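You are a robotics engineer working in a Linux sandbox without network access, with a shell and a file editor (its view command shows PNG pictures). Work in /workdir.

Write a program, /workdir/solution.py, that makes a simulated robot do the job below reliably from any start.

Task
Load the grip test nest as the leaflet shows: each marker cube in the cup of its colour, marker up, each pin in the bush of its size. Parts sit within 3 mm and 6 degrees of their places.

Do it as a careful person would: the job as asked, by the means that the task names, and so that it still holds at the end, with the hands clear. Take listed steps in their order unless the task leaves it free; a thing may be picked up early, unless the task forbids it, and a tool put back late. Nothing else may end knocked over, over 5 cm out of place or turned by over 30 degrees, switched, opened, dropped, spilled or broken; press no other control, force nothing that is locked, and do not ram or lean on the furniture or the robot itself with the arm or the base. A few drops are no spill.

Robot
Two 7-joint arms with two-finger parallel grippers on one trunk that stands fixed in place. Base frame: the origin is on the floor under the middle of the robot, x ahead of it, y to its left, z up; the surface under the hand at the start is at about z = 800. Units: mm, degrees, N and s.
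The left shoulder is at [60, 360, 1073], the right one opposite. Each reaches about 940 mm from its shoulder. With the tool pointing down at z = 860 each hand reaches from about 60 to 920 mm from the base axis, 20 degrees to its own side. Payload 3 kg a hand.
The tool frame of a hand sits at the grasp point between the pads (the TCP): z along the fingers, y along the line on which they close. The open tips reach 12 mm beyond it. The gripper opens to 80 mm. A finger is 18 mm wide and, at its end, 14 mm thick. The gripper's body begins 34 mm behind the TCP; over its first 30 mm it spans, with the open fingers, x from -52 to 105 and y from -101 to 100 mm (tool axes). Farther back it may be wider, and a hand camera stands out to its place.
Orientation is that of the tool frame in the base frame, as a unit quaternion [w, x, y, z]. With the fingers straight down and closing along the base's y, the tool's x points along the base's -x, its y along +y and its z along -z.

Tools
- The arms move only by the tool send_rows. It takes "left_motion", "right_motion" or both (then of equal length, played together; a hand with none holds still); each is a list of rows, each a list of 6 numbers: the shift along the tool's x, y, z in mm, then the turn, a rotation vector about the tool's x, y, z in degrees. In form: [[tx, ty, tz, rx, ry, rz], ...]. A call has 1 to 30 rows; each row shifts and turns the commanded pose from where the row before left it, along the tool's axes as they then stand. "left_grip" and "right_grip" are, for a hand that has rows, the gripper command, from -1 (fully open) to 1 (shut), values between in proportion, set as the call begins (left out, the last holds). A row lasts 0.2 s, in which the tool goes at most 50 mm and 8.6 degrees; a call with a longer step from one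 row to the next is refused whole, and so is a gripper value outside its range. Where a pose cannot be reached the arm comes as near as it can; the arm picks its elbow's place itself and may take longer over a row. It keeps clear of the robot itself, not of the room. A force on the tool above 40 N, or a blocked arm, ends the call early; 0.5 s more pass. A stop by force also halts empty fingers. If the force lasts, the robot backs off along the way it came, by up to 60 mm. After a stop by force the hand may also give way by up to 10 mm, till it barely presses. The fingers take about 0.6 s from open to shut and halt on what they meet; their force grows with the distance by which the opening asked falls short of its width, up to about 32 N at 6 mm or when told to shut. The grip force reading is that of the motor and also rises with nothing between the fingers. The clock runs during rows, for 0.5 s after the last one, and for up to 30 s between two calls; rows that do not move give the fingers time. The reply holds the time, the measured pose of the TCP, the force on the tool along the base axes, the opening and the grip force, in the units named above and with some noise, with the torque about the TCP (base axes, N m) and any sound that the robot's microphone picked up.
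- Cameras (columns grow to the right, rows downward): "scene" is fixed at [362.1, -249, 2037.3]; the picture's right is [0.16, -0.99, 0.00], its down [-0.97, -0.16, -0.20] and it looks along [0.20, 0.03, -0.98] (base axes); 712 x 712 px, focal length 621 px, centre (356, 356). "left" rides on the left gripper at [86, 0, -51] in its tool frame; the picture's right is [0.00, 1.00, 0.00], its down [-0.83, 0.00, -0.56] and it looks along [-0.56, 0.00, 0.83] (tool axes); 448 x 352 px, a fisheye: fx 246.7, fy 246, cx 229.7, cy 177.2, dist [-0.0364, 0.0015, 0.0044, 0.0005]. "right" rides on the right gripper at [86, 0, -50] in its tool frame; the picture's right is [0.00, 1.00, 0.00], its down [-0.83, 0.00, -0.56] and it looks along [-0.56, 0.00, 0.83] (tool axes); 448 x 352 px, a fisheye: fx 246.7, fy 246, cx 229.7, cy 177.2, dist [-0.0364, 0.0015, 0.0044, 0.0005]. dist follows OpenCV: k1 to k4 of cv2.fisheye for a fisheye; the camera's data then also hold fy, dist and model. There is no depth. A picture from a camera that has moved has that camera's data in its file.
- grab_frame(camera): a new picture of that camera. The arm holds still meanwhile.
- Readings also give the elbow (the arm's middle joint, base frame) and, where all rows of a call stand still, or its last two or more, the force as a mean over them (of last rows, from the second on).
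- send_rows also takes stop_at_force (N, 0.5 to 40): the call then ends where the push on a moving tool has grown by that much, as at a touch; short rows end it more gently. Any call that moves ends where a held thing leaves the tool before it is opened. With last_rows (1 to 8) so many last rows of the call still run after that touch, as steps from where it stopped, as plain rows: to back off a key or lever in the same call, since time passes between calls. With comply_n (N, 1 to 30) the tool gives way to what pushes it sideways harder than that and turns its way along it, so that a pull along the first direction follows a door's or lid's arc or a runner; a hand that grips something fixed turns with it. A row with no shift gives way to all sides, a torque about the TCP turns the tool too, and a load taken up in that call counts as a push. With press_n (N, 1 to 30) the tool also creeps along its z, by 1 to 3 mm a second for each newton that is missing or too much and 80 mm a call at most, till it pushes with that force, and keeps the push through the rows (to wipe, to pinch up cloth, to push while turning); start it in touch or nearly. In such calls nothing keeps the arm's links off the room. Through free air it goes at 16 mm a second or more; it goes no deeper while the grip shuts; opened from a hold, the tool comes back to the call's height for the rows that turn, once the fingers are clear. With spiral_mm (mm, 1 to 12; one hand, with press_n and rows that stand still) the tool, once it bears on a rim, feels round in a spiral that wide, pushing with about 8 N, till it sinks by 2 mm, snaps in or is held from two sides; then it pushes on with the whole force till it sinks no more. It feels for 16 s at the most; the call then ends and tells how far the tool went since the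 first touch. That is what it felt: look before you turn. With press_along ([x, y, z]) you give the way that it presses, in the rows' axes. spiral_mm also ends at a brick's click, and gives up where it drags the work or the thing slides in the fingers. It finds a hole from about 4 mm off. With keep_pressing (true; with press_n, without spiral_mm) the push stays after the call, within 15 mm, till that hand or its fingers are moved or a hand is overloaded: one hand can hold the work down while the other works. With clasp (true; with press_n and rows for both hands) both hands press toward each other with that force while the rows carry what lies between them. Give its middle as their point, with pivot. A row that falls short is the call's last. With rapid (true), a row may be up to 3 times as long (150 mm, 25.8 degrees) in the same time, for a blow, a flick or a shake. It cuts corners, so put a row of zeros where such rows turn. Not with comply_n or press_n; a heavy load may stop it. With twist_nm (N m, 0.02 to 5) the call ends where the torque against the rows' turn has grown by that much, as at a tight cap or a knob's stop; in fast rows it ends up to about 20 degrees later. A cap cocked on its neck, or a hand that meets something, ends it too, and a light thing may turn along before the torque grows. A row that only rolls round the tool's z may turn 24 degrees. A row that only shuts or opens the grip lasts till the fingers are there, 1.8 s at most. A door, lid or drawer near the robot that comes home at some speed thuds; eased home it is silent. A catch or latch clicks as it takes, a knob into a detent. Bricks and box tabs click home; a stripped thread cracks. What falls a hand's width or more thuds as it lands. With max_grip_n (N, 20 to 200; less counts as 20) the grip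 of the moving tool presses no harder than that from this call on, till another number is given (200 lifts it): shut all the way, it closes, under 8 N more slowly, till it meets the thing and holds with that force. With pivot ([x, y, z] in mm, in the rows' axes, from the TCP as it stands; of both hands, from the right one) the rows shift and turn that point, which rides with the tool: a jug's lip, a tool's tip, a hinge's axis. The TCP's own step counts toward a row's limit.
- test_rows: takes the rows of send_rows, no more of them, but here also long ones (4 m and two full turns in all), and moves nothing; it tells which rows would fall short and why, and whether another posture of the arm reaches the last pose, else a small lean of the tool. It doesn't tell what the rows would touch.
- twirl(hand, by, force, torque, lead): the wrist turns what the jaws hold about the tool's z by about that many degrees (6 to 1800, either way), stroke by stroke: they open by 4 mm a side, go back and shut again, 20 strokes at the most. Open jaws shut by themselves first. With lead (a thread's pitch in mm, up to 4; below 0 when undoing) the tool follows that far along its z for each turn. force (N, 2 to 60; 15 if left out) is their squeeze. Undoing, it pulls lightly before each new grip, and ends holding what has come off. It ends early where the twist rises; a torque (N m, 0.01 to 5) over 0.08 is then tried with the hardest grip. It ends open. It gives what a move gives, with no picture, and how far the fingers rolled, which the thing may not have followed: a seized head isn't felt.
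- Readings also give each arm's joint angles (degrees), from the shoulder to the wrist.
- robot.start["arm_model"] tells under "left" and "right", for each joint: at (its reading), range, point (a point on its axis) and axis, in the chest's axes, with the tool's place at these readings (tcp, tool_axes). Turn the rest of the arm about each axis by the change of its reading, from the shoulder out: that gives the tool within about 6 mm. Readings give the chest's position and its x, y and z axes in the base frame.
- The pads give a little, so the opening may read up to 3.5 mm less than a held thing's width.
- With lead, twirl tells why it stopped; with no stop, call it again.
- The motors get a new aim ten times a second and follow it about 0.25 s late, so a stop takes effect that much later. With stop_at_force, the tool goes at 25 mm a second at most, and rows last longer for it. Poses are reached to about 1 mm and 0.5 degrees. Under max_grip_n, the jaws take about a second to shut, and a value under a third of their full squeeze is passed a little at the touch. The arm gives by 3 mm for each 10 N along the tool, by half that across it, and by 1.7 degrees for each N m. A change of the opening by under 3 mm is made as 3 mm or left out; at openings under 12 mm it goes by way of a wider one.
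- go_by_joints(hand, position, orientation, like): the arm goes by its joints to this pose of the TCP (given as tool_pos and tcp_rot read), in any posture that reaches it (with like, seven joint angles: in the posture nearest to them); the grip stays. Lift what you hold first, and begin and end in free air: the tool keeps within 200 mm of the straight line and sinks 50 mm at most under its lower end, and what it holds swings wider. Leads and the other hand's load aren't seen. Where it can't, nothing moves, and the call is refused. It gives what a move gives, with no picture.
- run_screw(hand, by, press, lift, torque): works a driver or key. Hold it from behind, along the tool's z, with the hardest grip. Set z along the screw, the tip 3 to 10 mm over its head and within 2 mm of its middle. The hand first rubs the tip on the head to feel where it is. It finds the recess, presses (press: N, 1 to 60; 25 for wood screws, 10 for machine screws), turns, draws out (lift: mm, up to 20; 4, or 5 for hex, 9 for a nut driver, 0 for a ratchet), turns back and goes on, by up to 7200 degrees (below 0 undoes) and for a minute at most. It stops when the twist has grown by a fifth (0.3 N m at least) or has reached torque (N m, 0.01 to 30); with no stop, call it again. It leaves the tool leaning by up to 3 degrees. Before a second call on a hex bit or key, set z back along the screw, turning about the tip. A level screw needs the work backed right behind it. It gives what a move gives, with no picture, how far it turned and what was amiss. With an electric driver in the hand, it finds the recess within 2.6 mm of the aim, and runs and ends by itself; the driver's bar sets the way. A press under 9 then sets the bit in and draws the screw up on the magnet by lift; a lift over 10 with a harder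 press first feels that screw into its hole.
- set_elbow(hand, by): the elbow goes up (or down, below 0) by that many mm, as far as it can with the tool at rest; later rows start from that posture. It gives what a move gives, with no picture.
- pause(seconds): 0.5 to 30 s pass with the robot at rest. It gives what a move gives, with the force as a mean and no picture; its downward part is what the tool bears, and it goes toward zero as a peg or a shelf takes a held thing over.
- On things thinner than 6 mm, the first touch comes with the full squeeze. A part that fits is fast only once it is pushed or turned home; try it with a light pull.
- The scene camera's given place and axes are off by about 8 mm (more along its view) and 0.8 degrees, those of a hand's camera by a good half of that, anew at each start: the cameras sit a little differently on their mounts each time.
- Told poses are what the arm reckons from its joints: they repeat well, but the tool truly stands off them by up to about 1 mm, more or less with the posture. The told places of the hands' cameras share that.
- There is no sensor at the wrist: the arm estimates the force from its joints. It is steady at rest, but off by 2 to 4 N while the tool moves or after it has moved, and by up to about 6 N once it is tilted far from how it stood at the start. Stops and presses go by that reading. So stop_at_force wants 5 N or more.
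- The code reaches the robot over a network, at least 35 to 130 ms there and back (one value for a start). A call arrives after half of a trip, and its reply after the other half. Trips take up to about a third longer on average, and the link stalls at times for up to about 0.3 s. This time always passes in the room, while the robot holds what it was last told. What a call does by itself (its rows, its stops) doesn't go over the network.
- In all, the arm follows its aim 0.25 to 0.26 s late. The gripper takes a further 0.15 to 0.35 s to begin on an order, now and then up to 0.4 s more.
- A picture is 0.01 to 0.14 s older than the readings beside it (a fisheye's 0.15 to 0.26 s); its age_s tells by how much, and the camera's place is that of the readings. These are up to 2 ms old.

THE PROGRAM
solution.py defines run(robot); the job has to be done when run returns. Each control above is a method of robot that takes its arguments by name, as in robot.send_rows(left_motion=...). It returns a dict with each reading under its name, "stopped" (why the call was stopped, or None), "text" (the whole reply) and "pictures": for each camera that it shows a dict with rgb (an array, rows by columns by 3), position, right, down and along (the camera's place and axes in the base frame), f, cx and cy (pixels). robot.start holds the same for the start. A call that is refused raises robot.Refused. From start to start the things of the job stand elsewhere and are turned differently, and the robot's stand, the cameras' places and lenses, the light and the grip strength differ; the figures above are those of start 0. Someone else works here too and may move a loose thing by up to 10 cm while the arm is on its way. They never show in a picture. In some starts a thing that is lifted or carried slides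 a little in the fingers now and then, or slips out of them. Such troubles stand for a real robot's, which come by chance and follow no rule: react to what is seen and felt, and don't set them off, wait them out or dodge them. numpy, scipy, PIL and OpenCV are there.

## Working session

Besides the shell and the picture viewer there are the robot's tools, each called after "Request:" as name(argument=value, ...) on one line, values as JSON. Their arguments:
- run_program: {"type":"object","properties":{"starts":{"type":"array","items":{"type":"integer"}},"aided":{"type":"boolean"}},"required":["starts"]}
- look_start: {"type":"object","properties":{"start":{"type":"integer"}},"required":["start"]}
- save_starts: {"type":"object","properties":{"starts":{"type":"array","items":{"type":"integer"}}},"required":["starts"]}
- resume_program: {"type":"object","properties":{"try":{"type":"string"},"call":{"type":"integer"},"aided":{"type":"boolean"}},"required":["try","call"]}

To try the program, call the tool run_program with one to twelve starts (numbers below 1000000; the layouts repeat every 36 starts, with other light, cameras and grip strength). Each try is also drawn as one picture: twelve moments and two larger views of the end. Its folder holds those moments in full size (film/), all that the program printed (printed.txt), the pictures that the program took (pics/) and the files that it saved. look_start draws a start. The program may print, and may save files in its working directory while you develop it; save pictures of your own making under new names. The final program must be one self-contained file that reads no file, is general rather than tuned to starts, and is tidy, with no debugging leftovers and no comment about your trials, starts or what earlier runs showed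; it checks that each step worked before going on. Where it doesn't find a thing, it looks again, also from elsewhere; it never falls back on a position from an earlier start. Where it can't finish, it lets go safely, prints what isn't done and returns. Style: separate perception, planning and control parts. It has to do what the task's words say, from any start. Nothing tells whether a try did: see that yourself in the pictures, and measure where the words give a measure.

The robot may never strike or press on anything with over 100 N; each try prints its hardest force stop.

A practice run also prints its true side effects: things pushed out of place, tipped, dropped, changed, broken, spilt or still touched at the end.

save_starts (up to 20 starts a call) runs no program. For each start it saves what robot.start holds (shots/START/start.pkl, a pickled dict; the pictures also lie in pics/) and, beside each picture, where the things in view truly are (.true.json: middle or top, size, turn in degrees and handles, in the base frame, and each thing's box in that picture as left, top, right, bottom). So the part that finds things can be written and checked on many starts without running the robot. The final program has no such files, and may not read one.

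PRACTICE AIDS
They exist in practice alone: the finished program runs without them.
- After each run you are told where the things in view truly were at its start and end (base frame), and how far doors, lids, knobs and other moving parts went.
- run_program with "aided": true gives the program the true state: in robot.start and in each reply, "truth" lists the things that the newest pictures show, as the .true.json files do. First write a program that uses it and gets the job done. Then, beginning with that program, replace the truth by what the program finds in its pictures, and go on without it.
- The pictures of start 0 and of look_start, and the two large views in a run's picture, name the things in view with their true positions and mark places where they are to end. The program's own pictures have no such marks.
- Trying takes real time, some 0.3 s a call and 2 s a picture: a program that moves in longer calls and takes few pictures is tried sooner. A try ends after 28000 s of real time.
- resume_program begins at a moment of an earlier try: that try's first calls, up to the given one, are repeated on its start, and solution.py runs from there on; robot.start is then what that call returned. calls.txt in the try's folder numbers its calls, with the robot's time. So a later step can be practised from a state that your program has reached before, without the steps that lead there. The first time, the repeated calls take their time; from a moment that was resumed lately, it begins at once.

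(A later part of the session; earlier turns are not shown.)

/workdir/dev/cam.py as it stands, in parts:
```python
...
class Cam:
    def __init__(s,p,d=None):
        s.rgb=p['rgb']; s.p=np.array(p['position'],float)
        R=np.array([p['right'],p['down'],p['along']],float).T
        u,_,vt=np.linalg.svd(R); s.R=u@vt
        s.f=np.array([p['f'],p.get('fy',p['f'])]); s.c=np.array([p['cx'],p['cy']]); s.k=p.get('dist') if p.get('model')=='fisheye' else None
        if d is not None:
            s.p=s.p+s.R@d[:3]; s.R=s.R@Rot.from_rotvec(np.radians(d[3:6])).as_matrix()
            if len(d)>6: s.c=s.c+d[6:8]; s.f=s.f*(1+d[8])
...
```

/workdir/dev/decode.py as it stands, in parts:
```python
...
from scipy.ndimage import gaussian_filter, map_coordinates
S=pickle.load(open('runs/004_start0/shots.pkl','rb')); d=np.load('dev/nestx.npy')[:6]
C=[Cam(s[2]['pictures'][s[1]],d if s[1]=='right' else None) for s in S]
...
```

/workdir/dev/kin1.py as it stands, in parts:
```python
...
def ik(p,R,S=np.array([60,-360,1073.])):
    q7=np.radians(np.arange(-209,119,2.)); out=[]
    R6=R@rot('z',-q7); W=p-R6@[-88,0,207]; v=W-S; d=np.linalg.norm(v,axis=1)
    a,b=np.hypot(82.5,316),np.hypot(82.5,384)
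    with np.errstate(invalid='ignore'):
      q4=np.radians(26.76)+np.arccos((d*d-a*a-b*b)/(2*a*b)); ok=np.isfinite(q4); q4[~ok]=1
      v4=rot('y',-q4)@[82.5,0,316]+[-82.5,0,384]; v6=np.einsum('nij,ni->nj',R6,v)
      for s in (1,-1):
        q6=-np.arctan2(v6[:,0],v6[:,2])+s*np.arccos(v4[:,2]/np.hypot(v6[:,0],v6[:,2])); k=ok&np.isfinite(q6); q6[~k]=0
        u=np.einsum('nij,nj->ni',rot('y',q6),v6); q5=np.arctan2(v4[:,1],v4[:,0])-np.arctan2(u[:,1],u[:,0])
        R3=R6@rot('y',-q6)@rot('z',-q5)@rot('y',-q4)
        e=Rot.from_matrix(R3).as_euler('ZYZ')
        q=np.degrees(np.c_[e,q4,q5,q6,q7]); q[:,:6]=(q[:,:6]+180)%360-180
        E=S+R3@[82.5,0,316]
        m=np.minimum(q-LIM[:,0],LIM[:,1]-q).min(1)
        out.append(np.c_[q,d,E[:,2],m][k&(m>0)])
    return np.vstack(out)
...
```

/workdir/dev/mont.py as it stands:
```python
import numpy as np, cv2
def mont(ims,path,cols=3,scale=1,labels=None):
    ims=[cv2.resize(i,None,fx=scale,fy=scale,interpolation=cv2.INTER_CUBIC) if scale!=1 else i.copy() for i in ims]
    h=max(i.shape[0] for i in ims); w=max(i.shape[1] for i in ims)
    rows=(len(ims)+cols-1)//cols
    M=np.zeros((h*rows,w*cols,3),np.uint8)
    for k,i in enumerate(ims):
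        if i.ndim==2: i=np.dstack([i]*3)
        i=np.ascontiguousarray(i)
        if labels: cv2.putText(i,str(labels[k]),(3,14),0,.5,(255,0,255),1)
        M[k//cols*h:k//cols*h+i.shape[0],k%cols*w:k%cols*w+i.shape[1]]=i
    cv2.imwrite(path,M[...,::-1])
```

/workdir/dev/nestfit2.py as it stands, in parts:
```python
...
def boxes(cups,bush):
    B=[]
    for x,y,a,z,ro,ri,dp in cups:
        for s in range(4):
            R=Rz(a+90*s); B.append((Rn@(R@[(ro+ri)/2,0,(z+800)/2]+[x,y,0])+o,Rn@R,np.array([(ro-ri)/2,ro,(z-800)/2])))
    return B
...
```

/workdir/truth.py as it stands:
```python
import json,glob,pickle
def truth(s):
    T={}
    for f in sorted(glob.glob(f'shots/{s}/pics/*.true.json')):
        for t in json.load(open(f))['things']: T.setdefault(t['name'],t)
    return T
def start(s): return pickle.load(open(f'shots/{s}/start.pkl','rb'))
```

View /workdir/v/a.png

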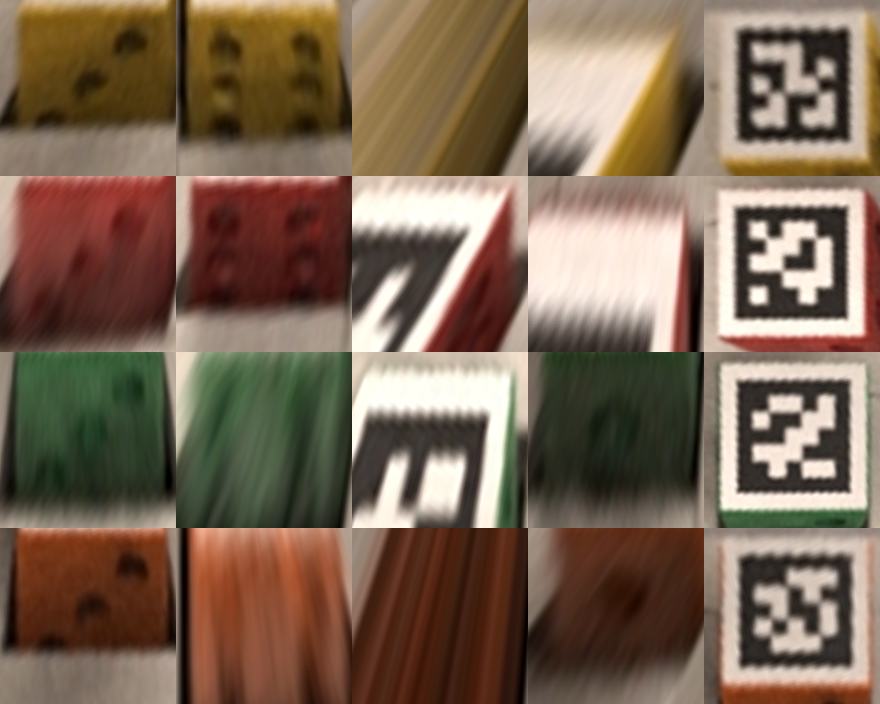

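```bash
cd /workdir; mkdir -p src; cat > src/a_geometry.py <<'E'
"""Loads the grip test nest: five marker cubes into their cups, three pins into their bushes.

The parts go in the leaflet's order and each marker is turned as the leaflet draws it.  The file
has five sections: geometry, the shapes of the things, perception (pictures to poses), planning
(poses to grasps and paths) and control (moves, checks and the job).  Units: mm, degrees, N.
"""
import itertools
from collections import namedtuple

import cv2
import numpy as np
from scipy.spatial.transform import Rotation

# ======================================================================================
# Geometry.  A pose is a 4 x 4 matrix; most helpers also take stacks of them.
# ======================================================================================

X, Y, Z = np.eye(3)
TOOL_DOWN = np.diag([-1.0, 1.0, -1.0])


def unit(v):
    return v / (np.linalg.norm(v, axis=-1, keepdims=True) + 1e-12)


def wrap(degrees):
    return (degrees + 180.0) % 360.0 - 180.0


def turn(axis, degrees):
    """The rotation (or rotations) about a unit axis."""
    cross = np.cross(np.eye(3), axis)
    a = np.radians(np.asarray(degrees, float))[..., None, None]
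    return np.eye(3) + np.sin(a) * cross + (1.0 - np.cos(a)) * (cross @ cross)


def turn_onto(a, b):
    """The smallest rotation that takes direction a to direction b."""
    return Rotation.align_vectors([b], [a])[0].as_matrix()


def from_rotvec(degrees):
    return Rotation.from_rotvec(degrees, degrees=True).as_matrix()


def to_rotvec(rotation):
    return Rotation.from_matrix(rotation).as_rotvec(degrees=True)


def pose(position=(0.0, 0.0, 0.0), rotation=np.eye(3)):
    position, rotation = np.asarray(position, float), np.asarray(rotation, float)
    result = np.zeros(np.broadcast_shapes(position.shape[:-1], rotation.shape[:-2]) + (4, 4))
    result[..., :3, :3], result[..., :3, 3], result[..., 3, 3] = rotation, position, 1.0
    return result


def flat(x, y, z, yaw=0.0):
    return pose((x, y, z), turn(Z, yaw))


def pos(poses):
    return poses[..., :3, 3]


def rot(poses):
    return poses[..., :3, :3]


def inverse(poses):
    back = np.swapaxes(rot(poses), -1, -2)
    return pose(-(back @ pos(poses)[..., None])[..., 0], back)


def transform(frame, points):
    return np.asarray(points, float) @ rot(frame).T + pos(frame)


def shifted(poses, shift):
    return pose(pos(poses) + shift, rot(poses))


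def yaw_of(poses):
    return np.degrees(np.arctan2(poses[..., 1, 0], poses[..., 0, 0]))


def angle_between(a, b):
    return np.degrees(np.arccos(np.clip(np.sum(a * b, axis=-1), -1.0, 1.0)))


def apart(a, b):
    """The distance and the angle between two poses."""
    return np.linalg.norm(pos(a) - pos(b)), np.linalg.norm(to_rotvec(rot(a).T @ rot(b)))


def tool_rotation(yaw, pitch=0.0, roll=0.0):
    """Fingers down at no pitch and roll; a pitch above 0 raises the camera's side."""
    return turn(Z, yaw) @ TOOL_DOWN @ turn(Y, pitch) @ turn(X, roll)


def tool_angles(rotation):
    """Yaw, pitch and roll as tool_rotation takes them."""
    yaw, pitch, roll = Rotation.from_matrix(rotation @ TOOL_DOWN).as_euler("ZYX", degrees=True)
    return np.array([yaw, pitch, -roll])


class Boxes:
    """A solid, or several, as a set of oriented boxes."""

    def __init__(self, frames=(), halves=()):
        self.frames = np.reshape(frames, (-1, 4, 4))
        self.halves = np.reshape(halves, (-1, 3))

    @classmethod
    def span(cls, xs, ys, zs, frame=np.eye(4)):
        bounds = np.array([xs, ys, zs], float)
        return cls(frame @ pose(bounds.mean(1)), np.ptp(bounds, axis=1) / 2)

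    @classmethod
    def column(cls, radius, zs, frame=np.eye(4)):
        """An upright cylinder, as crossed boxes."""
        long, short = radius * 0.96, radius * 0.42
        return cls.join(cls.span((-long, long), (-short, short), zs, frame @ flat(0, 0, 0, a))
                        for a in (0, 45, 90, 135))

    @classmethod
    def join(cls, solids):
        solids = [cls(), *solids]
        return cls(np.concatenate([s.frames for s in solids]),
                   np.concatenate([s.halves for s in solids]))

    def __add__(self, other):
        return Boxes.join([self, other])

    def placed(self, frame):
        return Boxes(frame @ self.frames, self.halves)

    def grown(self, margin):
        return Boxes(self.frames, self.halves + margin)

    def local(self, points):
        """The points in the axes of each box: boxes by points by 3."""
        return (points[None] - pos(self.frames)[:, None]) @ rot(self.frames)

    def distance(self, points):
        """How far each point lies from the nearest box."""
        outside = np.maximum(np.abs(self.local(points)) - self.halves[:, None], 0.0)
        return np.linalg.norm(outside, axis=2).min(0, initial=np.inf)

    def hide(self, points, eye):
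        """Which points have a box between them and the eye."""
        start = self.local(points)
        step = self.local(eye[None]) - start
        step[np.abs(step) < 1e-9] = 1e-9
        reach = np.copysign(self.halves[:, None], step)
        enter, leave = ((-reach - start) / step).max(2), ((reach - start) / step).min(2)
        return ((leave > np.maximum(enter, 0.0)) & (enter < 1.0)).any(0)

    def clearance(self, poses, others, limit=30.0):
        """For this solid at each pose, its gap to the others up to limit; below 0 in overlap."""
        mine = poses[:, None] @ self.frames
        centres = others.local(pos(mine).reshape(-1, 3))
        rough = np.linalg.norm(np.maximum(np.abs(centres) - others.halves[:, None], 0.0), axis=2)
        rough = rough.reshape(len(others.halves), *mine.shape[:2])
        other, index, own = np.nonzero(rough - np.linalg.norm(self.halves, axis=1) < limit)
        result = np.full(len(poses), float(limit))
        relative = inverse(others.frames)[other] @ mine[index, own]
        np.minimum.at(result, index, box_gap(others.halves[other], self.halves[own], relative))
        return result


def box_gap(half_a, half_b, b_in_a):
    """The widest gap along the fifteen separating axes, for pairs of boxes."""
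    r, t, size = rot(b_in_a), pos(b_in_a), np.abs(rot(b_in_a))
    gap = (np.abs(t) - half_a - np.einsum("nij,nj->ni", size, half_b)).max(1)
    along_b = np.abs(np.einsum("ni,nij->nj", t, r))
    gap = np.maximum(gap, (along_b - half_b - np.einsum("ni,nij->nj", half_a, size)).max(1))
    for i, j in itertools.product(range(3), repeat=2):
        i1, i2, j1, j2 = (i + 1) % 3, (i + 2) % 3, (j + 1) % 3, (j + 2) % 3
        length = np.hypot(r[:, i1, j], r[:, i2, j])
        free = (np.abs(t[:, i2] * r[:, i1, j] - t[:, i1] * r[:, i2, j])
                - half_a[:, i1] * size[:, i2, j] - half_a[:, i2] * size[:, i1, j]
                - half_b[:, j1] * size[:, i, j2] - half_b[:, j2] * size[:, i, j1])
        gap = np.where(length > 0.05, np.maximum(gap, free / np.maximum(length, 0.05)), gap)
    return gap


E
cat > src/b_shapes.py <<'E'
# ======================================================================================
# The things: their solid shapes, and the edges that they show to a camera.
# ======================================================================================

TABLE_Z = 800.0
ORDER = ("blue", "yellow", "red", "green", "orange", "copper", "steel", "brass")
COLOURS = {"blue": (0.2, 0.24, 0.7), "yellow": (1.0, 0.75, 0.12), "red": (0.8, 0.16, 0.16),
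           "green": (0.2, 0.55, 0.28), "orange": (1.0, 0.42, 0.14),
           "copper": (0.85, 0.42, 0.22), "brass": (0.85, 0.62, 0.2)}
MARKERS = {"blue": "11011 01110 01010 01011 11100", "yellow": "11100 00101 10110 01001 11011",
           "red": "10110 01101 11001 00111 10010", "green": "01101 10011 00110 11100 01011",
           "orange": "00111 11010 01001 10101 01110"}
BENCH_MARKER = "011100 001000 100100 000001 010010 111011"
PIN_RADII = {"copper": 10.5, "steel": 6.5, "brass": 8.5}

BRIGHTER = np.ones(3) / 3.0
EITHER_WAY = np.zeros(3)

# Samples of edges: where they are, their direction, a direction into their inner side and how
# the colour changes toward that side (EITHER_WAY where that depends on light and background).
Edges = namedtuple("Edges", "points along inward contrast")


def edges(points, along, inward, contrast):
    return Edges(*np.broadcast_arrays(points, along, inward, contrast))


def join_edges(groups):
    return Edges(*(np.concatenate(field) for field in zip(*groups)))


def place_edges(group, frame):
    return Edges(transform(frame, group.points), group.along @ rot(frame).T,
                 group.inward @ rot(frame).T, group.contrast)


def pick_edges(group, keep):
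    return Edges(*(field[keep] for field in group))


def line(middle, along, half, inward, contrast, count=7):
    steps = np.linspace(-half, half, count)[:, None]
    return edges(middle + steps * along, along, inward, contrast)


def circle(centre, radius, contrast, count=20):
    """A level circle, whose inner side is toward its centre."""
    outward = turn(Z, np.arange(count) * 360.0 / count) @ X
    return edges(centre + radius * outward, np.cross(Z, outward), -outward, contrast)


def tint(name):
    """The change of colour from grey toward a thing's own."""
    if name not in COLOURS:
        return EITHER_WAY
    return unit(np.array(COLOURS[name]) - np.mean(COLOURS[name]))


def box_edges(half, eye, outline, crease, count=7):
    """The outline and the creases of a box round the origin."""
    groups = []
    for i, j in ((0, 1), (0, 2), (1, 2)):
        along = np.eye(3)[3 - i - j]
        for a, b in itertools.product(np.outer((1, -1), np.eye(3)[i]), np.outer((1, -1), np.eye(3)[j])):
            middle = (a + b) * half
            facing = np.array([a, b]) @ unit(eye - middle)
            if facing.max() > 0.12 and np.abs(facing).min() > 0.03:
                inward = -b if facing[0] > facing[1] else -a
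                contrast = crease if facing.min() > 0 else outline
                groups.append(line(middle, along, 0.8 * half @ along, inward, contrast, count))
    return join_edges(groups)


class Marker:
    """A square black and white pattern in the plane z = 0, with a black frame on white."""

    def __init__(self, rows, side):
        self.bits = np.array([[int(c) for c in row] for row in rows.split()], np.uint8)
        self.side = side
        cells = np.pad(np.pad(self.bits, 1), 1, constant_values=1).astype(float)
        step, mid = side / (len(cells) - 2), (len(cells) - 1) / 2
        groups = []
        for (di, dj), across, along in (((0, 1), X, Y), ((1, 0), -Y, X)):
            for (i, j), change in np.ndenumerate(np.diff(cells, axis=dj)):
                if change:
                    middle = step * np.array([j + dj / 2 - mid, mid - i - di / 2, 0.0])
                    groups.append(edges(middle[None], along, across * change, BRIGHTER))
        self.pattern = join_edges(groups)
        self.corners = side / 2 * np.array([[-1, 1, 0], [1, 1, 0], [1, -1, 0], [-1, -1, 0]])


class Thing:
    """Something on the bench; its pose is None while that is not known."""

    solid = Boxes()
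    convex = True

    def __init__(self, name):
        self.name, self.pose = name, None

    def edges(self, eye):
        """The edges that face an eye; both in the thing's own axes."""
        raise NotImplementedError


class Cube(Thing):
    """A coloured die with its marker on the face toward +z."""

    HALF = 19.0
    width = 2 * HALF
    solid = Boxes(np.eye(4), [HALF] * 3)

    def __init__(self, name):
        super().__init__(name)
        self.marker = Marker(MARKERS[name], 28.9)

    def sides(self, eye):
        return box_edges(np.full(3, self.HALF - 0.2), eye, tint(self.name), EITHER_WAY, 9)

    def edges(self, eye):
        body = self.sides(eye)
        if unit(eye - self.HALF * Z)[2] < 0.2:
            return pick_edges(body, body.contrast.any(1))
        body = pick_edges(body, body.contrast.any(1) & (body.points[:, 2] < self.HALF - 1))
        return join_edges([body, place_edges(self.marker.pattern, pose(self.HALF * Z))])


class Pin(Thing):
    """A metal cylinder along z whose ends are alike."""

    HALF = 30.0
    CHAMFER = 0.8

    def __init__(self, name):
        super().__init__(name)
        self.radius = PIN_RADII[name]
        self.width = 2 * self.radius
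        self.solid = Boxes.column(self.radius, (-self.HALF, self.HALF))

    def edges(self, eye):
        groups, colour = [], tint(self.name)
        off_axis = np.hypot(*eye[:2])
        if off_axis > 2 * self.radius:
            spread = np.degrees(np.arccos(self.radius / off_axis))
            for outward in turn(Z, [spread, -spread]) @ (eye * (1, 1, 0) / off_axis):
                groups.append(line(self.radius * outward, Z, self.HALF - 3, -outward, colour, 19))
        for end in (Z, -Z):
            rim = circle(end * (self.HALF - self.CHAMFER / 2), self.radius - self.CHAMFER / 2, colour)
            sight = unit(eye - rim.points)
            wall, cap = -np.sum(sight * rim.inward, 1), sight @ end
            far_side = pick_edges(rim, (wall < -0.1) & (cap > 0.1))
            near_side = pick_edges(rim, (wall > 0.1) & (cap < -0.05))
            crease = pick_edges(rim, (wall > 0.1) & (cap > 0.35))
            groups += [far_side, edges(near_side.points, near_side.along, -end, colour),
                       edges(*crease[:3], EITHER_WAY)]
        return join_edges(groups)


class Nest(Thing):
    """The plate with its cups and bushes; the origin is on the table under its middle."""

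    PLATE = (98.0, 125.0, 10.0)
    CUPS = {"blue": (0.0, -26.0, 840.0, 45.0), "yellow": (-61.0, 36.0, 824.0, 30.0),
            "red": (61.0, 36.0, 824.0, 0.0), "green": (-61.0, -86.0, 810.0, 15.0),
            "orange": (61.0, -86.0, 810.0, -30.0)}
    CUP_INNER, CUP_OUTER, CUP_DEPTH = 20.7, 23.7, 14.0
    BUSHES = {"copper": (-60.0, 102.0), "steel": (0.0, 102.0), "brass": (60.0, 102.0)}
    BUSH_PLAY, BUSH_WALL, BUSH_TOP, BUSH_FLOOR = 0.5, 4.0, 29.0, 10.0
    convex = False

    def __init__(self):
        super().__init__("nest")
        x, y, top = self.PLATE
        inner, outer = self.CUP_INNER, self.CUP_OUTER
        solids = [Boxes.span((-x, x), (-y, y), (0, top))]
        for name in self.CUPS:
            floor = self.cup(name)
            solids.append(Boxes.span((-outer, outer), (-outer, outer), (-pos(floor)[2], 0), floor))
            solids += [Boxes.span((inner, outer), (-outer, outer), (0, self.CUP_DEPTH),
                                  floor @ flat(0, 0, 0, a)) for a in (0, 90, 180, 270)]
        for name, place in self.BUSHES.items():
            solids.append(Boxes.column(self.bore(name) + self.BUSH_WALL, (0, self.BUSH_TOP),
                                       flat(*place, 0)))
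        self.solid = Boxes.join(solids)

    def cup(self, name):
        x, y, floor, yaw = self.CUPS[name]
        return flat(x, y, floor - TABLE_Z, yaw)

    def bore(self, name):
        return PIN_RADII[name] + self.BUSH_PLAY

    def seat(self, part):
        """Where a part belongs, in the base frame."""
        if part.name in self.CUPS:
            return self.pose @ self.cup(part.name) @ pose(part.HALF * Z)
        return self.pose @ flat(*self.BUSHES[part.name], self.BUSH_FLOOR + part.HALF)

    def depth(self, part):
        """How deep a part sits in its seat."""
        return self.CUP_DEPTH if part.name in self.CUPS else self.BUSH_TOP - self.BUSH_FLOOR

    def edges(self, eye):
        groups = []
        for name, quarter in itertools.product(self.CUPS, (0, 90, 180, 270)):
            frame = self.cup(name) @ flat(0, 0, 0, quarter)
            groups.append(place_edges(self.wall_edges(name, transform(inverse(frame), eye)), frame))
        for name, place in self.BUSHES.items():
            top = np.array([*place, self.BUSH_TOP])
            outer = circle(top, self.bore(name) + self.BUSH_WALL, -BRIGHTER)
            wall = -np.sum(unit(eye - outer.points) * outer.inward, 1)
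            groups += [circle(top, self.bore(name), -BRIGHTER), pick_edges(outer, wall < -0.03),
                       edges(*pick_edges(outer, wall > 0.15)[:3], BRIGHTER)]
        return join_edges(groups)

    def wall_edges(self, name, eye):
        """Where the colour of the cup wall at +x ends, on its outer and its inner side."""
        groups, top = [], self.CUP_DEPTH * Z
        for x, outward in ((self.CUP_OUTER, X), (self.CUP_INNER, -X)):
            if (eye - x * X) @ outward > 0:
                groups.append(line(x * X, Y, 15.0, Z - outward, tint(name)))
            else:
                groups.append(line(x * X + top, Y, 15.0, -outward, tint(name)))
        return join_edges(groups)


class PinBlock(Thing):
    """The block in which the pins are stored; the origin is on the table under its middle."""

    HALVES = np.array([65.0, 25.0, 15.0])
    HOLES = {"copper": 42.0, "steel": 0.0, "brass": -42.0}
    FLOOR = 6.0
    solid = Boxes(pose(HALVES[2] * Z), HALVES)

    def __init__(self):
        super().__init__("pin block")

    def slot(self, pin):
        """A pin in its hole, in the block's axes."""
        return flat(self.HOLES[pin.name], 0, self.FLOOR + pin.HALF)

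    def edges(self, eye):
        middle = self.HALVES[2] * Z
        body = box_edges(self.HALVES - 0.3, eye - middle, EITHER_WAY, EITHER_WAY, 12)
        return place_edges(body, pose(middle))


class Rack(Thing):
    """The tray with six pockets for cubes; the origin is on the table under its middle."""

    HALVES = np.array([110.0, 77.0, 11.0])
    PITCH, POCKET, FLOOR = 66.0, 22.0, 8.0
    POCKETS = {"yellow": (-66.0, 33.0), "orange": (0.0, 33.0),
               "red": (-66.0, -33.0), "green": (0.0, -33.0)}
    convex = False

    def __init__(self):
        super().__init__("rack")
        (x, y, _), top, rib = self.HALVES, 2 * self.HALVES[2], self.PITCH / 2 - self.POCKET
        solids = [Boxes.span((-x, x), (-y, y), (0, self.FLOOR))]
        solids += [Boxes.span((-x, x), (v - rib, v + rib), (0, top)) for v in (-66, 0, 66)]
        solids += [Boxes.span((u - rib, u + rib), (-y, y), (0, top)) for u in (-99, -33, 33, 99)]
        self.solid = Boxes.join(solids)

    def edges(self, eye):
        middle = self.HALVES[2] * Z
        groups = [place_edges(box_edges(self.HALVES, eye - middle, EITHER_WAY, EITHER_WAY, 12),
                              pose(middle))]
        for u, v, out in itertools.product((-66, 0, 66), (-33, 33), (X, Y, -X, -Y)):
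            rim = np.array([u, v, 2 * self.HALVES[2]]) + self.POCKET * out
            groups.append(line(rim, np.cross(Z, out), 14.0, out, BRIGHTER, 4))
        return join_edges(groups)


def gripper(opening):
    """Fingers, body, camera and wrist, in the tool's axes."""
    solids = [Boxes.span((-25, 25), (-103, 103), (-56, -34)),
              Boxes.span((-32, 32), (-107, 107), (-155, -56)),
              Boxes.span((-53, -28), (-19, 19), (-86, -43)),
              Boxes.span((-14, 14), (-14, 14), (-26, 1), pose((86, 0, -51), turn(Y, -34))),
              Boxes.span((30, 90), (-8, 8), (-105, -62)),
              Boxes.span((-47, 47), (-47, 47), (-270, -100))]
    return Boxes.join(solids) + fingers(opening)


def fingers(opening):
    steps = ((9.5, (0, 15), (-10, 12)), (10, (7, 21), (-18, -10)), (11, (9, 27), (-35, -18)))
    return Boxes.join(Boxes.span((-x, x), side * (opening / 2 + np.array(ys)), zs)
                      for side in (1, -1) for x, ys, zs in steps)


E
cat > src/c_view.py <<'E'
# ======================================================================================
# Perception
# ======================================================================================


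class Mount:
    """How a camera truly sits, relative to the place that is told for it."""

    def __init__(self):
        self.offset = np.eye(4)


class View:
    """One picture, balanced so that the bench is a neutral grey of 1, with its camera model."""

    def __init__(self, picture, mount, tool=None, opening=80.0):
        axes = np.array([picture["right"], picture["down"], picture["along"]], float).T
        self.told = pose(picture["position"], Rotation.from_matrix(axes).as_matrix())
        self.mount, self.tool = mount, tool
        self.focal = np.array([picture["f"], picture.get("fy", picture["f"])])
        self.centre = np.array([picture["cx"], picture["cy"]])
        self.fisheye = picture["dist"] if picture.get("model") == "fisheye" else None
        self.hand = Boxes() if tool is None else gripper(opening).grown(1.0).placed(tool)
        self.hand = Boxes(*(a[self.hand.local(self.eye[None])[:, 0].__abs__().__sub__(
            self.hand.halves).max(1) > 12] for a in (self.hand.frames, self.hand.halves)))
        self.rgb = picture["rgb"]
        image = cv2.GaussianBlur(self.rgb.astype(np.float32), (0, 0), 0.6)
        pixels = image[::4, ::4].reshape(-1, 3)
        low, high = np.percentile(pixels.sum(1), (55, 85))
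        grey = np.median(pixels[(pixels.sum(1) >= low) & (pixels.sum(1) <= high)], axis=0)
        self.image = image / np.maximum(grey, 1.0)

    @property
    def camera(self):
        return self.told @ self.mount.offset

    @property
    def eye(self):
        return pos(self.camera)

    def bend(self, angle):
        return np.polyval([*self.fisheye[::-1], 1.0], angle * angle)

    def project(self, points):
        local = (points - self.eye) @ rot(self.camera)
        if self.fisheye is None:
            return local[..., :2] / np.maximum(local[..., 2:], 1.0) * self.focal + self.centre
        radius = np.linalg.norm(local[..., :2], axis=-1, keepdims=True) + 1e-9
        angle = np.arctan2(radius, local[..., 2:])
        return local[..., :2] * angle * self.bend(angle) / radius * self.focal + self.centre

    def rays(self, pixels):
        plane = (np.asarray(pixels, float) - self.centre) / self.focal
        radius = np.linalg.norm(plane, axis=-1, keepdims=True) + 1e-9
        angle = np.arctan(radius)
        if self.fisheye is not None:
            for _ in range(6):
                angle = radius / self.bend(angle)
        local = np.concatenate([plane * np.sin(angle) / radius, np.cos(angle)], axis=-1)
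        return local @ rot(self.camera).T

    def on_level(self, pixels, z):
        """Where the rays of these pixels meet the level plane at height z."""
        rays = self.rays(pixels)
        return self.eye + rays * (z - self.eye[2]) / np.minimum(rays[..., 2:], -0.02)

    def within(self, pixels, margin=4):
        inside = ((pixels > margin) & (pixels < np.array(self.rgb.shape[1::-1]) - 1 - margin)).all(-1)
        if self.fisheye is not None:
            inside &= np.linalg.norm(pixels - self.centre, axis=-1) < 232 - margin
        return inside

    def sample(self, pixels, image=None):
        """The image at a two-dimensional array of pixels."""
        return cv2.remap(self.image if image is None else image, pixels.astype(np.float32), None,
                         cv2.INTER_LINEAR, borderMode=cv2.BORDER_CONSTANT)

    def shows(self, points, others):
        """Which points are in the picture and hidden neither by the hand nor by the others."""
        return self.within(self.project(points)) & ~(self.hand + others).hide(points, self.eye)


def visible_edges(thing, place, view, others):
    own = Boxes() if thing.convex else thing.solid.grown(-0.3).placed(place)
    group = place_edges(thing.edges(transform(inverse(place), view.eye)), place)
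    return pick_edges(group, view.shows(group.points, others + own))


# Edge samples matched in a picture: the model's points, the pixels found for them, the edges'
# normals in the picture, the trust in each, and how many samples were looked for.
Matches = namedtuple("Matches", "points pixels normals weights sought")


def match_edges(view, group, window):
    """Finds each model edge in the picture, within window pixels across it."""
    if not len(group.points):
        return Matches(np.zeros((0, 3)), np.zeros((0, 2)), np.zeros((0, 2)), np.zeros(0), 0)
    pixels = view.project(group.points)
    along = unit(view.project(group.points + 0.1 * group.along) - pixels)
    normals = along[:, ::-1] * (1, -1)
    inward = view.project(group.points + 0.1 * group.inward) - pixels
    normals *= np.sign(np.sum(normals * inward, 1, keepdims=True) + 1e-12)
    steps = np.arange(-np.ceil(2 * window) - 2, np.ceil(2 * window) + 3) / 2
    track = pixels[:, None] + steps[:, None] * normals[:, None]
    profile = np.mean([view.sample(track + k * along[:, None]) for k in (-1.3, 0, 1.3)], axis=0)
    slope, steps = profile[:, 2:] - profile[:, :-2], steps[2:-2]
    response = np.where(group.contrast.any(1)[:, None], np.einsum("nkc,nc->nk", slope, group.contrast),
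                        np.sqrt(np.mean(slope ** 2, axis=2)))
    before, here, after = response[:, :-2], response[:, 1:-1], response[:, 2:]
    peaks = np.where((here > before) & (here >= after) & (here > 0.012), here, 0.0)
    best = (np.sqrt(peaks) * np.exp(-(steps / window) ** 2)).argmax(1)
    rows = np.arange(len(best))
    found = peaks[rows, best] > 0
    before, here, after = before[rows, best], here[rows, best], after[rows, best]
    offset = steps[best] + 0.25 * (before - after) / np.minimum(before - 2 * here + after, -1e-9)
    return Matches(group.points[found], (pixels + offset[:, None] * normals)[found], normals[found],
                   np.minimum(here[found] / 0.05, 1.0), len(found))


def freedom(shift=30.0, lift=30.0, tilt=20.0, spin=20.0):
    """How far a fit may take a pose from its first guess, along and about the base axes."""
    return np.array([shift, shift, lift, tilt, tilt, spin])


ON_LEVEL = freedom(lift=0.05, tilt=0.01)
UPRIGHT = freedom(tilt=0.01)
ANY_WAY = freedom()
MOUNT_PLAY = np.array([4.0, 4.0, 4.0, 0.5, 0.5, 0.5])
COARSE, FINE = (8.0, 5.0, 3.0, 2.0, 1.5), (3.0, 2.0, 1.5)
PIXEL_NOISE = 0.5

# A fitted pose, the share of the model's edges that the pictures confirm, and their number.
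Fit = namedtuple("Fit", "pose share count")


def twist_between(a, b):
    return np.r_[pos(b) - pos(a), to_rotvec(rot(b) @ rot(a).T)]


def edge_errors(view, matches, points):
    """The pixel errors across the edges, and their gradients with respect to the points."""
    pixels = view.project(points)
    gradient = np.stack([np.sum((view.project(points + 0.05 * axis) - pixels) * matches.normals, 1)
                         for axis in np.eye(3)], axis=1) / 0.05
    return np.sum((pixels - matches.pixels) * matches.normals, 1), gradient


def fit_together(guesses, views, others, play, windows=COARSE, mount=None, axes=np.eye(3)):
    """Fits things, given as (thing, pose) pairs, to the views; also their mount, if given.

    play is the freedom of each pose along and about the given axes.
    """
    places = [place.copy() for _, place in guesses]
    whiten = np.kron(np.eye(2), axes.T) / play[:, None]
    for window in windows:
        sightings = []
        for (index, (thing, _)), view in itertools.product(enumerate(guesses), views):
            rest = Boxes.join(t.solid.placed(p) for (t, _), p in zip(guesses, places) if t is not thing)
            matches = match_edges(view, visible_edges(thing, places[index], view, others + rest), window)
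            sightings.append((index, view, matches, transform(inverse(places[index]), matches.points)))
        for _ in range(3):
            size = 6 * len(places) + 6
            normal, right = np.zeros((size, size)), np.zeros(size)
            for index, view, matches, local in sightings:
                points = transform(places[index], local)
                error, gradient = edge_errors(view, matches, points)
                jacobian = np.zeros((len(error), size))
                jacobian[:, 6 * index:6 * index + 6] = np.c_[
                    gradient, np.radians(np.cross(points - pos(places[index]), gradient))]
                if mount:
                    jacobian[:, -6:] = -np.c_[gradient @ rot(view.told), np.radians(
                        np.cross(points - view.eye, gradient)) @ rot(view.told)]
                weight = matches.weights / (1 + (error / max(0.4, window / 3)) ** 2) / PIXEL_NOISE ** 2
                normal += jacobian.T @ (weight[:, None] * jacobian)
                right -= jacobian.T @ (weight * error)
            priors = [(whiten, twist_between(guess, place)) for (_, guess), place in zip(guesses, places)]
            priors.append((np.diag(1 / MOUNT_PLAY), twist_between(np.eye(4), (mount or Mount()).offset)))
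            for index, (scale, offset) in enumerate(priors):
                block = slice(6 * index, 6 * index + 6)
                normal[block, block] += scale.T @ scale
                right[block] -= scale.T @ scale @ offset
            *steps, mount_step = np.linalg.solve(normal, right).reshape(-1, 6)
            places = [nudged(place, step) for place, step in zip(places, steps)]
            if mount:
                mount.offset = nudged(mount.offset, mount_step)
    confirmed, sought = np.zeros(len(places)), np.zeros(len(places))
    for index, view, matches, local in sightings:
        error = edge_errors(view, matches, transform(places[index], local))[0]
        confirmed[index] += np.sum(np.minimum(2 * matches.weights, 1.0) * (np.abs(error) < 1.0))
        sought[index] += matches.sought
    return [Fit(place, good / max(total, 1), good) for place, good, total in zip(places, confirmed, sought)]


def nudged(place, twist):
    return pose(pos(place) + twist[:3], from_rotvec(twist[3:]) @ rot(place))


def fit(thing, guess, views, others, play, windows=COARSE, axes=np.eye(3)):
    return fit_together([(thing, guess)], views, others, play, windows, axes=axes)[0]


E
python3 - <<'E'
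import re
s=open('/workdir/src/c_view.py').read()
old=s[s.index("        self.hand = Boxes() if tool"):s.index("        self.rgb = picture")]
s=s.replace(old,"        self.hand = Boxes() if tool is None else (PALM + fingers(opening)).grown(1.0).placed(tool)\n")
open('/workdir/src/c_view.py','w').write(s)
s=open('/workdir/src/b_shapes.py').read()
old=s[s.index("def gripper(opening):"):s.index("def fingers(opening):")]
s=s.replace(old,'''# The hand, in the tool's axes.
PALM = Boxes.span((-25, 25), (-103, 103), (-56, -34))
WRIST = Boxes.join([Boxes.span((-32, 32), (-107, 107), (-155, -56)),
                    Boxes.span((-53, -28), (-19, 19), (-86, -43)),
                    Boxes.span((-47, 47), (-47, 47), (-270, -100))])
CAMERA = pose((86.0, 0.0, -51.0), turn(Y, -34.0))
CAMERA_BODY = (Boxes.span((-14, 14), (-14, 14), (-26, 1), CAMERA)
               + Boxes.span((30, 90), (-8, 8), (-105, -62)))


def gripper(opening):
    return Boxes.join([PALM, WRIST, CAMERA_BODY, fingers(opening)])


''')
open('/workdir/src/b_shapes.py','w').write(s)
E
cat > build.sh <<'E'
#!/bin/bash
cd /workdir; cat src/[a-z]_*.py > core.py
E
chmod +x build.sh; ./build.sh
cat > dev/util.py <<'E'
import sys,pickle; sys.path.insert(0,'/workdir'); sys.path.insert(0,'/workdir/dev')
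from core import *
from mont import mont
from truth import truth,start
np.set_printoptions(suppress=True,precision=2,linewidth=160)
def tool_of(r,h):
    q=r[h+'_tcp_rot']; return pose(r[h+'_tool_pos'],Rotation.from_quat([*q[1:],q[0]]).as_matrix())
def load(path,M):
    S=pickle.load(open(path,'rb'))
    return [View(s[2]['pictures'][s[1]],M[s[1]],*((tool_of(s[3],s[1]),s[3][s[1]+'_width']) if s[1]!='scene' else ())) for s in S]
def mounts(): return {k:Mount() for k in ('left','right','scene')}
def draw(view,items,others=Boxes(),k=2,crop=None):
    im=cv2.resize(view.rgb,None,fx=k,fy=k,interpolation=cv2.INTER_CUBIC); allp=[]
    for t,p in items:
        rest=Boxes.join(u.solid.placed(q) for u,q in items if u is not t)
        g=visible_edges(t,p,view,others+rest); m=match_edges(view,g,1.5)
        for q in view.project(g.points): cv2.circle(im,tuple(((q+.5)*k-.5).round().astype(int).tolist()),1,(255,0,255),-1); allp.append(q)
        for q in m.pixels: cv2.circle(im,tuple(((q+.5)*k-.5).round().astype(int).tolist()),1,(0,255,255),-1)
    if crop and allp:
        c=(np.mean(allp,0)*k).astype(int); x=int(np.clip(c[0]-crop//2,0,im.shape[1]-crop)); y=int(np.clip(c[1]-crop//2,0,im.shape[0]-crop)); im=im[y:y+crop,x:x+crop]
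    return im
def desc(T): return '%s yaw %.2f tilt %.2f'%(pos(T),yaw_of(T),angle_between(rot(T)[:,2],Z))
E
cat > dev/nestfit3.py <<'E'
from util import *
import time
M=mounts(); V=load('runs/004_start0/shots.pkl',M)
good=[v for i,v in enumerate(V[:25]) if i not in (0,10,16,22)]
n=Nest(); t0=time.time()
f=fit_together([(n,flat(617,-294,800,-102))],good,Boxes(),ON_LEVEL,(8,8,5,3,2,1.5),M['right'])[0]
print(time.time()-t0,desc(f.pose),f.share,f.count,twist_between(np.eye(4),M['right'].offset))
def setp(x):
    Nest.CUPS={k:tuple(x[4*i:4*i+4]) for i,k in enumerate(Nest.CUPS)}
    Nest.CUP_INNER,Nest.CUP_OUTER,Nest.CUP_DEPTH=x[20:23]
    Nest.BUSHES={k:tuple(x[23+2*i:25+2*i]) for i,k in enumerate(Nest.BUSHES)}
    Nest.BUSH_PLAY,Nest.BUSH_WALL,Nest.BUSH_TOP=x[29:32]
x=np.r_[np.ravel(list(Nest.CUPS.values())),Nest.CUP_INNER,Nest.CUP_OUTER,Nest.CUP_DEPTH,np.ravel(list(Nest.BUSHES.values())),Nest.BUSH_PLAY,Nest.BUSH_WALL,Nest.BUSH_TOP]
for it,w in enumerate((3,2,1.5,1.5)):
    setp(x); n=Nest(); JJ=np.zeros((32,32)); Jr=np.zeros(32)
    for v in good:
        p=fit(n,f.pose,[v],Boxes(),freedom(1,.4,.1,.3),FINE).pose
        eye=transform(inverse(p),v.eye); E0=n.edges(eye); m=match_edges(v,visible_edges(n,p,v,Boxes()),w)
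        loc=transform(inverse(p),m.points); idx=np.linalg.norm(loc[:,None]-E0.points[None],axis=2).argmin(1)
        e,g=edge_errors(v,m,m.points); J=np.zeros((len(e),32))
        for k in range(32):
            y=x.copy(); y[k]+=1e-4; setp(y); J[:,k]=np.sum(((n.edges(eye).points-E0.points)[idx]/1e-4)@rot(p).T*g,1)
        setp(x); W=m.weights/(1+(e/.5)**2); JJ+=J.T@(W[:,None]*J); Jr-=J.T@(W*e)
    x=x+np.linalg.solve(JJ+np.eye(32)*.5,Jr); setp(x); n=Nest()
    f=fit_together([(n,f.pose)],good,Boxes(),ON_LEVEL,FINE,M['right'])[0]
print(x[:20].reshape(5,4),x[20:23],x[23:29],x[29:]); print(desc(f.pose),f.share,twist_between(np.eye(4),M['right'].offset))
for i,v in enumerate(V[:25]):
    g=fit(n,f.pose,[v],Boxes(),UPRIGHT,FINE); print(i,twist_between(f.pose,g.pose)[[0,1,2,5]],round(g.share,2),end=' | ')
pickle.dump(M['right'].offset,open('dev/m0.pkl','wb'))
mont([draw(V[i],[(n,f.pose)],k=2) for i in (8,23)],'v/a.png',2)
E
python3 dev/nestfit3.py
```

```text
1.5516390800476074 [ 616.97 -294.23  800.1 ] yaw -102.41 tilt 0.02 0.7968948067293824 5863.551987914796 [-2.2  -2.37  5.9  -0.34  0.23 -0.  ]
[[ -0.03 -25.44 841.53  45.07]
 [-60.98  35.58 825.52  30.03]
 [ 60.96  35.63 825.52  -0.06]
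 [-60.92 -86.43 811.62  15.09]
 [ 61.09 -86.31 811.38 -29.92]] [20.2  23.62 11.79] [-59.9  102.51   0.08 102.51  59.92 102.52] [ 0.34  4.42 28.64]
[ 616.94 -294.2   800.78] yaw -102.40 tilt 0.07 0.9295524356663898 [-2.07 -1.87  5.29 -0.27  0.21 -0.04]
0 [ 0.24  0.56  0.27 -0.07] 0.87 | 1 [-0.3   0.09  0.38  0.08] 0.95 | 2 [ 0.15 -0.25 -0.01  0.04] 0.87 | 3 [-0.11 -0.23  0.68 -0.09] 0.96 | 4 [ 0.17  0.07  0.12 -0.08] 0.98 | 5 [-0.1  -0.08  0.13  0.18] 0.94 | 6 [ 0.14 -0.19 -0.06  0.24] 0.95 | 7 [-0.02  0.31  0.03 -0.03] 0.97 | 8 [ 0.24 -0.07  0.05 -0.07] 0.96 | 9 [-0.07  0.1   0.03 -0.07] 0.97 | 10 [ 0.41 -0.45  0.06  0.19] 0.96 | 11 [ 0.32 -0.    0.11  0.06] 0.95 | 12 [-0.16 -0.12 -0.05 -0.  ] 0.95 | 13 [-0.09 -0.13  0.23  0.13] 0.94 | 14 [ 0.12  0.13  0.08 -0.12] 0.94 | 15 [ 0.01 -0.04  0.4  -0.07] 0.96 | 16 [0.82 0.14 0.03 0.15] 0.89 | 17 [-0.51 -0.03  0.16 -0.07] 0.91 | 18 [-0.15 -0.05 -0.2  -0.02] 0.9 | 19 [-0.08  0.34 -0.19  0.2 ] 0.95 | 20 [-0.14  0.09 -0.13 -0.06] 0.87 | 21 [-0.03 -0.12 -0.05 -0.1 ] 0.92 | 22 [ 0.21  0.22 -0.53 -0.17] 0.95 | 23 [ 0.31 -0.19 -0.43  0.01] 0.94 | 24 [ 0.06  0.01  0.09 -0.06] 0.94 | 
```

```bash
cd /workdir; python3 - <<'E'
s=open('src/b_shapes.py').read()
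a=s.index('    CUPS = {'); b=s.index('    convex = False',a)
s=s[:a]+'''    CUPS = {"blue": (0.0, -25.5, 842.0, 45.0), "yellow": (-61.0, 35.5, 826.0, 30.0),
            "red": (61.0, 35.5, 826.0, 0.0), "green": (-61.0, -86.5, 812.0, 15.0),
            "orange": (61.0, -86.5, 812.0, -30.0)}
    CUP_INNER, CUP_OUTER, CUP_DEPTH = 20.25, 23.6, 12.0
    BUSHES = {"copper": (-60.0, 102.45), "steel": (0.0, 102.45), "brass": (60.0, 102.45)}
    BUSH_PLAY, BUSH_WALL, BUSH_TOP, BUSH_FLOOR = 0.35, 4.4, 29.4, 8.0
'''+s[b:]
s=s.replace("PLATE = (98.0, 125.0, 10.0)","PLATE = (98.0, 125.0, 8.0)")
open('src/b_shapes.py','w').write(s)
E
./build.sh; cat > dev/colours.py <<'E'
from util import *
from collections import defaultdict
D=defaultdict(list)
def hs(c):
    m=c.mean(-1); a=c[...,0]-(c[...,1]+c[...,2])/2; b=(c[...,1]-c[...,2])*.866
    return np.degrees(np.arctan2(b,a)),np.hypot(a,b)/(m+.1),m
for s in range(36):
    S=start(s); T=truth(s)
    for cam in ('right','left','scene'):
        v=View(S['pictures'][cam],Mount(),*((tool_of(S,cam),) if cam!='scene' else ()))
        H,Sa,Mv=hs(v.image)
        items=[]
        for n in MARKERS:
            if n+' marker cube' in T: items.append((n+' cube',n,np.array(T[n+' marker cube']['centre']),22))
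            t=T['grip test nest']; nn=Nest(); items.append((n+' cup',n,pos(flat(*t['centre'][:2],800,t['yaw'])@nn.cup(n))+[0,0,10],30))
        for n in ('copper','brass'):
            if n+' pin' in T: items.append((n,n,np.array(T[n+' pin']['centre'])+[0,0,12],22))
        for key,n,p,r in items:
            uv=v.project(p)
            if not v.within(uv,15) or (cam!='scene' and uv[1]>250): continue
            rr=r*v.focal[0]/np.linalg.norm(p-v.eye)*(1.5 if cam=='scene' else 1)
            yy,xx=np.mgrid[:H.shape[0],:H.shape[1]]; m=np.hypot(xx-uv[0],yy-uv[1])<rr
            h0=hs(np.array(COLOURS[n]))[0]; m&=(Sa>.25)&(abs(wrap(H-h0))<(30 if n in('blue','green') else 14))
            if m.sum()>15: D[key,cam=='scene'].append([h0+np.median(wrap(H[m]-h0)),np.median(Sa[m]),np.median(Mv[m])])
for k in sorted(D):
    a=np.array(D[k]); print(k,len(a),'hue',np.percentile(a[:,0],(0,50,100)).round(),'sat',np.percentile(a[:,1],(0,50,100)),'val',np.percentile(a[:,2],(0,50,100)))
E
python3 dev/colours.py
```

```text
('blue cube', False) 19 hue [-127. -126. -119.] sat [0.41 0.53 0.62] val [0.23 0.27 0.31]
('blue cube', True) 34 hue [-151. -125. -120.] sat [0.31 0.45 0.69] val [0.27 0.36 0.94]
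('blue cup', False) 38 hue [-128. -127. -123.] sat [0.42 0.54 0.59] val [0.28 0.35 0.4 ]
('blue cup', True) 27 hue [-128. -127. -124.] sat [0.42 0.53 0.67] val [0.31 0.37 0.45]
('brass', False) 35 hue [35. 40. 41.] sat [0.39 0.54 0.59] val [0.49 0.59 0.68]
('brass', True) 35 hue [39. 40. 41.] sat [0.4  0.51 0.56] val [0.43 0.56 0.7 ]
('copper', False) 55 hue [19. 21. 23.] sat [0.5  0.63 0.71] val [0.36 0.47 0.68]
('copper', True) 35 hue [20. 21. 22.] sat [0.51 0.61 0.71] val [0.36 0.43 0.54]
('green cube', False) 68 hue [112. 126. 134.] sat [0.3  0.41 0.48] val [0.14 0.25 0.34]
('green cube', True) 25 hue [117. 124. 133.] sat [0.29 0.38 0.51] val [0.22 0.26 0.32]
('green cup', False) 46 hue [127. 134. 137.] sat [0.35 0.39 0.45] val [0.26 0.38 0.45]
('green cup', True) 23 hue [129. 133. 137.] sat [0.32 0.39 0.5 ] val [0.25 0.37 0.46]
('orange cube', False) 70 hue [18. 20. 21.] sat [0.61 0.82 0.9 ] val [0.26 0.34 0.48]
('orange cube', True) 34 hue [16. 19. 22.] sat [0.33 0.65 0.91] val [0.24 0.36 0.5 ]
('orange cup', False) 36 hue [18. 19. 20.] sat [0.56 0.66 0.73] val [0.41 0.52 0.58]
('orange cup', True) 31 hue [16. 19. 22.] sat [0.37 0.6  0.83] val [0.43 0.57 0.76]
('red cube', False) 65 hue [2. 4. 6.] sat [0.55 0.78 0.95] val [0.2  0.28 0.36]
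('red cube', True) 34 hue [ 3.  5. 11.] sat [0.37 0.66 0.9 ] val [0.2  0.27 0.37]
('red cup', False) 37 hue [0. 2. 6.] sat [0.53 0.67 0.73] val [0.26 0.35 0.46]
('red cup', True) 34 hue [0. 2. 5.] sat [0.37 0.63 0.89] val [0.35 0.41 0.63]
('yellow cube', False) 68 hue [41. 45. 46.] sat [0.59 0.74 0.83] val [0.28 0.38 0.55]
('yellow cube', True) 35 hue [42. 43. 45.] sat [0.44 0.6  0.76] val [0.29 0.39 0.47]
('yellow cup', False) 53 hue [43. 47. 48.] sat [0.53 0.6  0.65] val [0.42 0.52 0.61]
('yellow cup', True) 25 hue [45. 47. 49.] sat [0.45 0.58 0.73] val [0.45 0.52 0.71]
```

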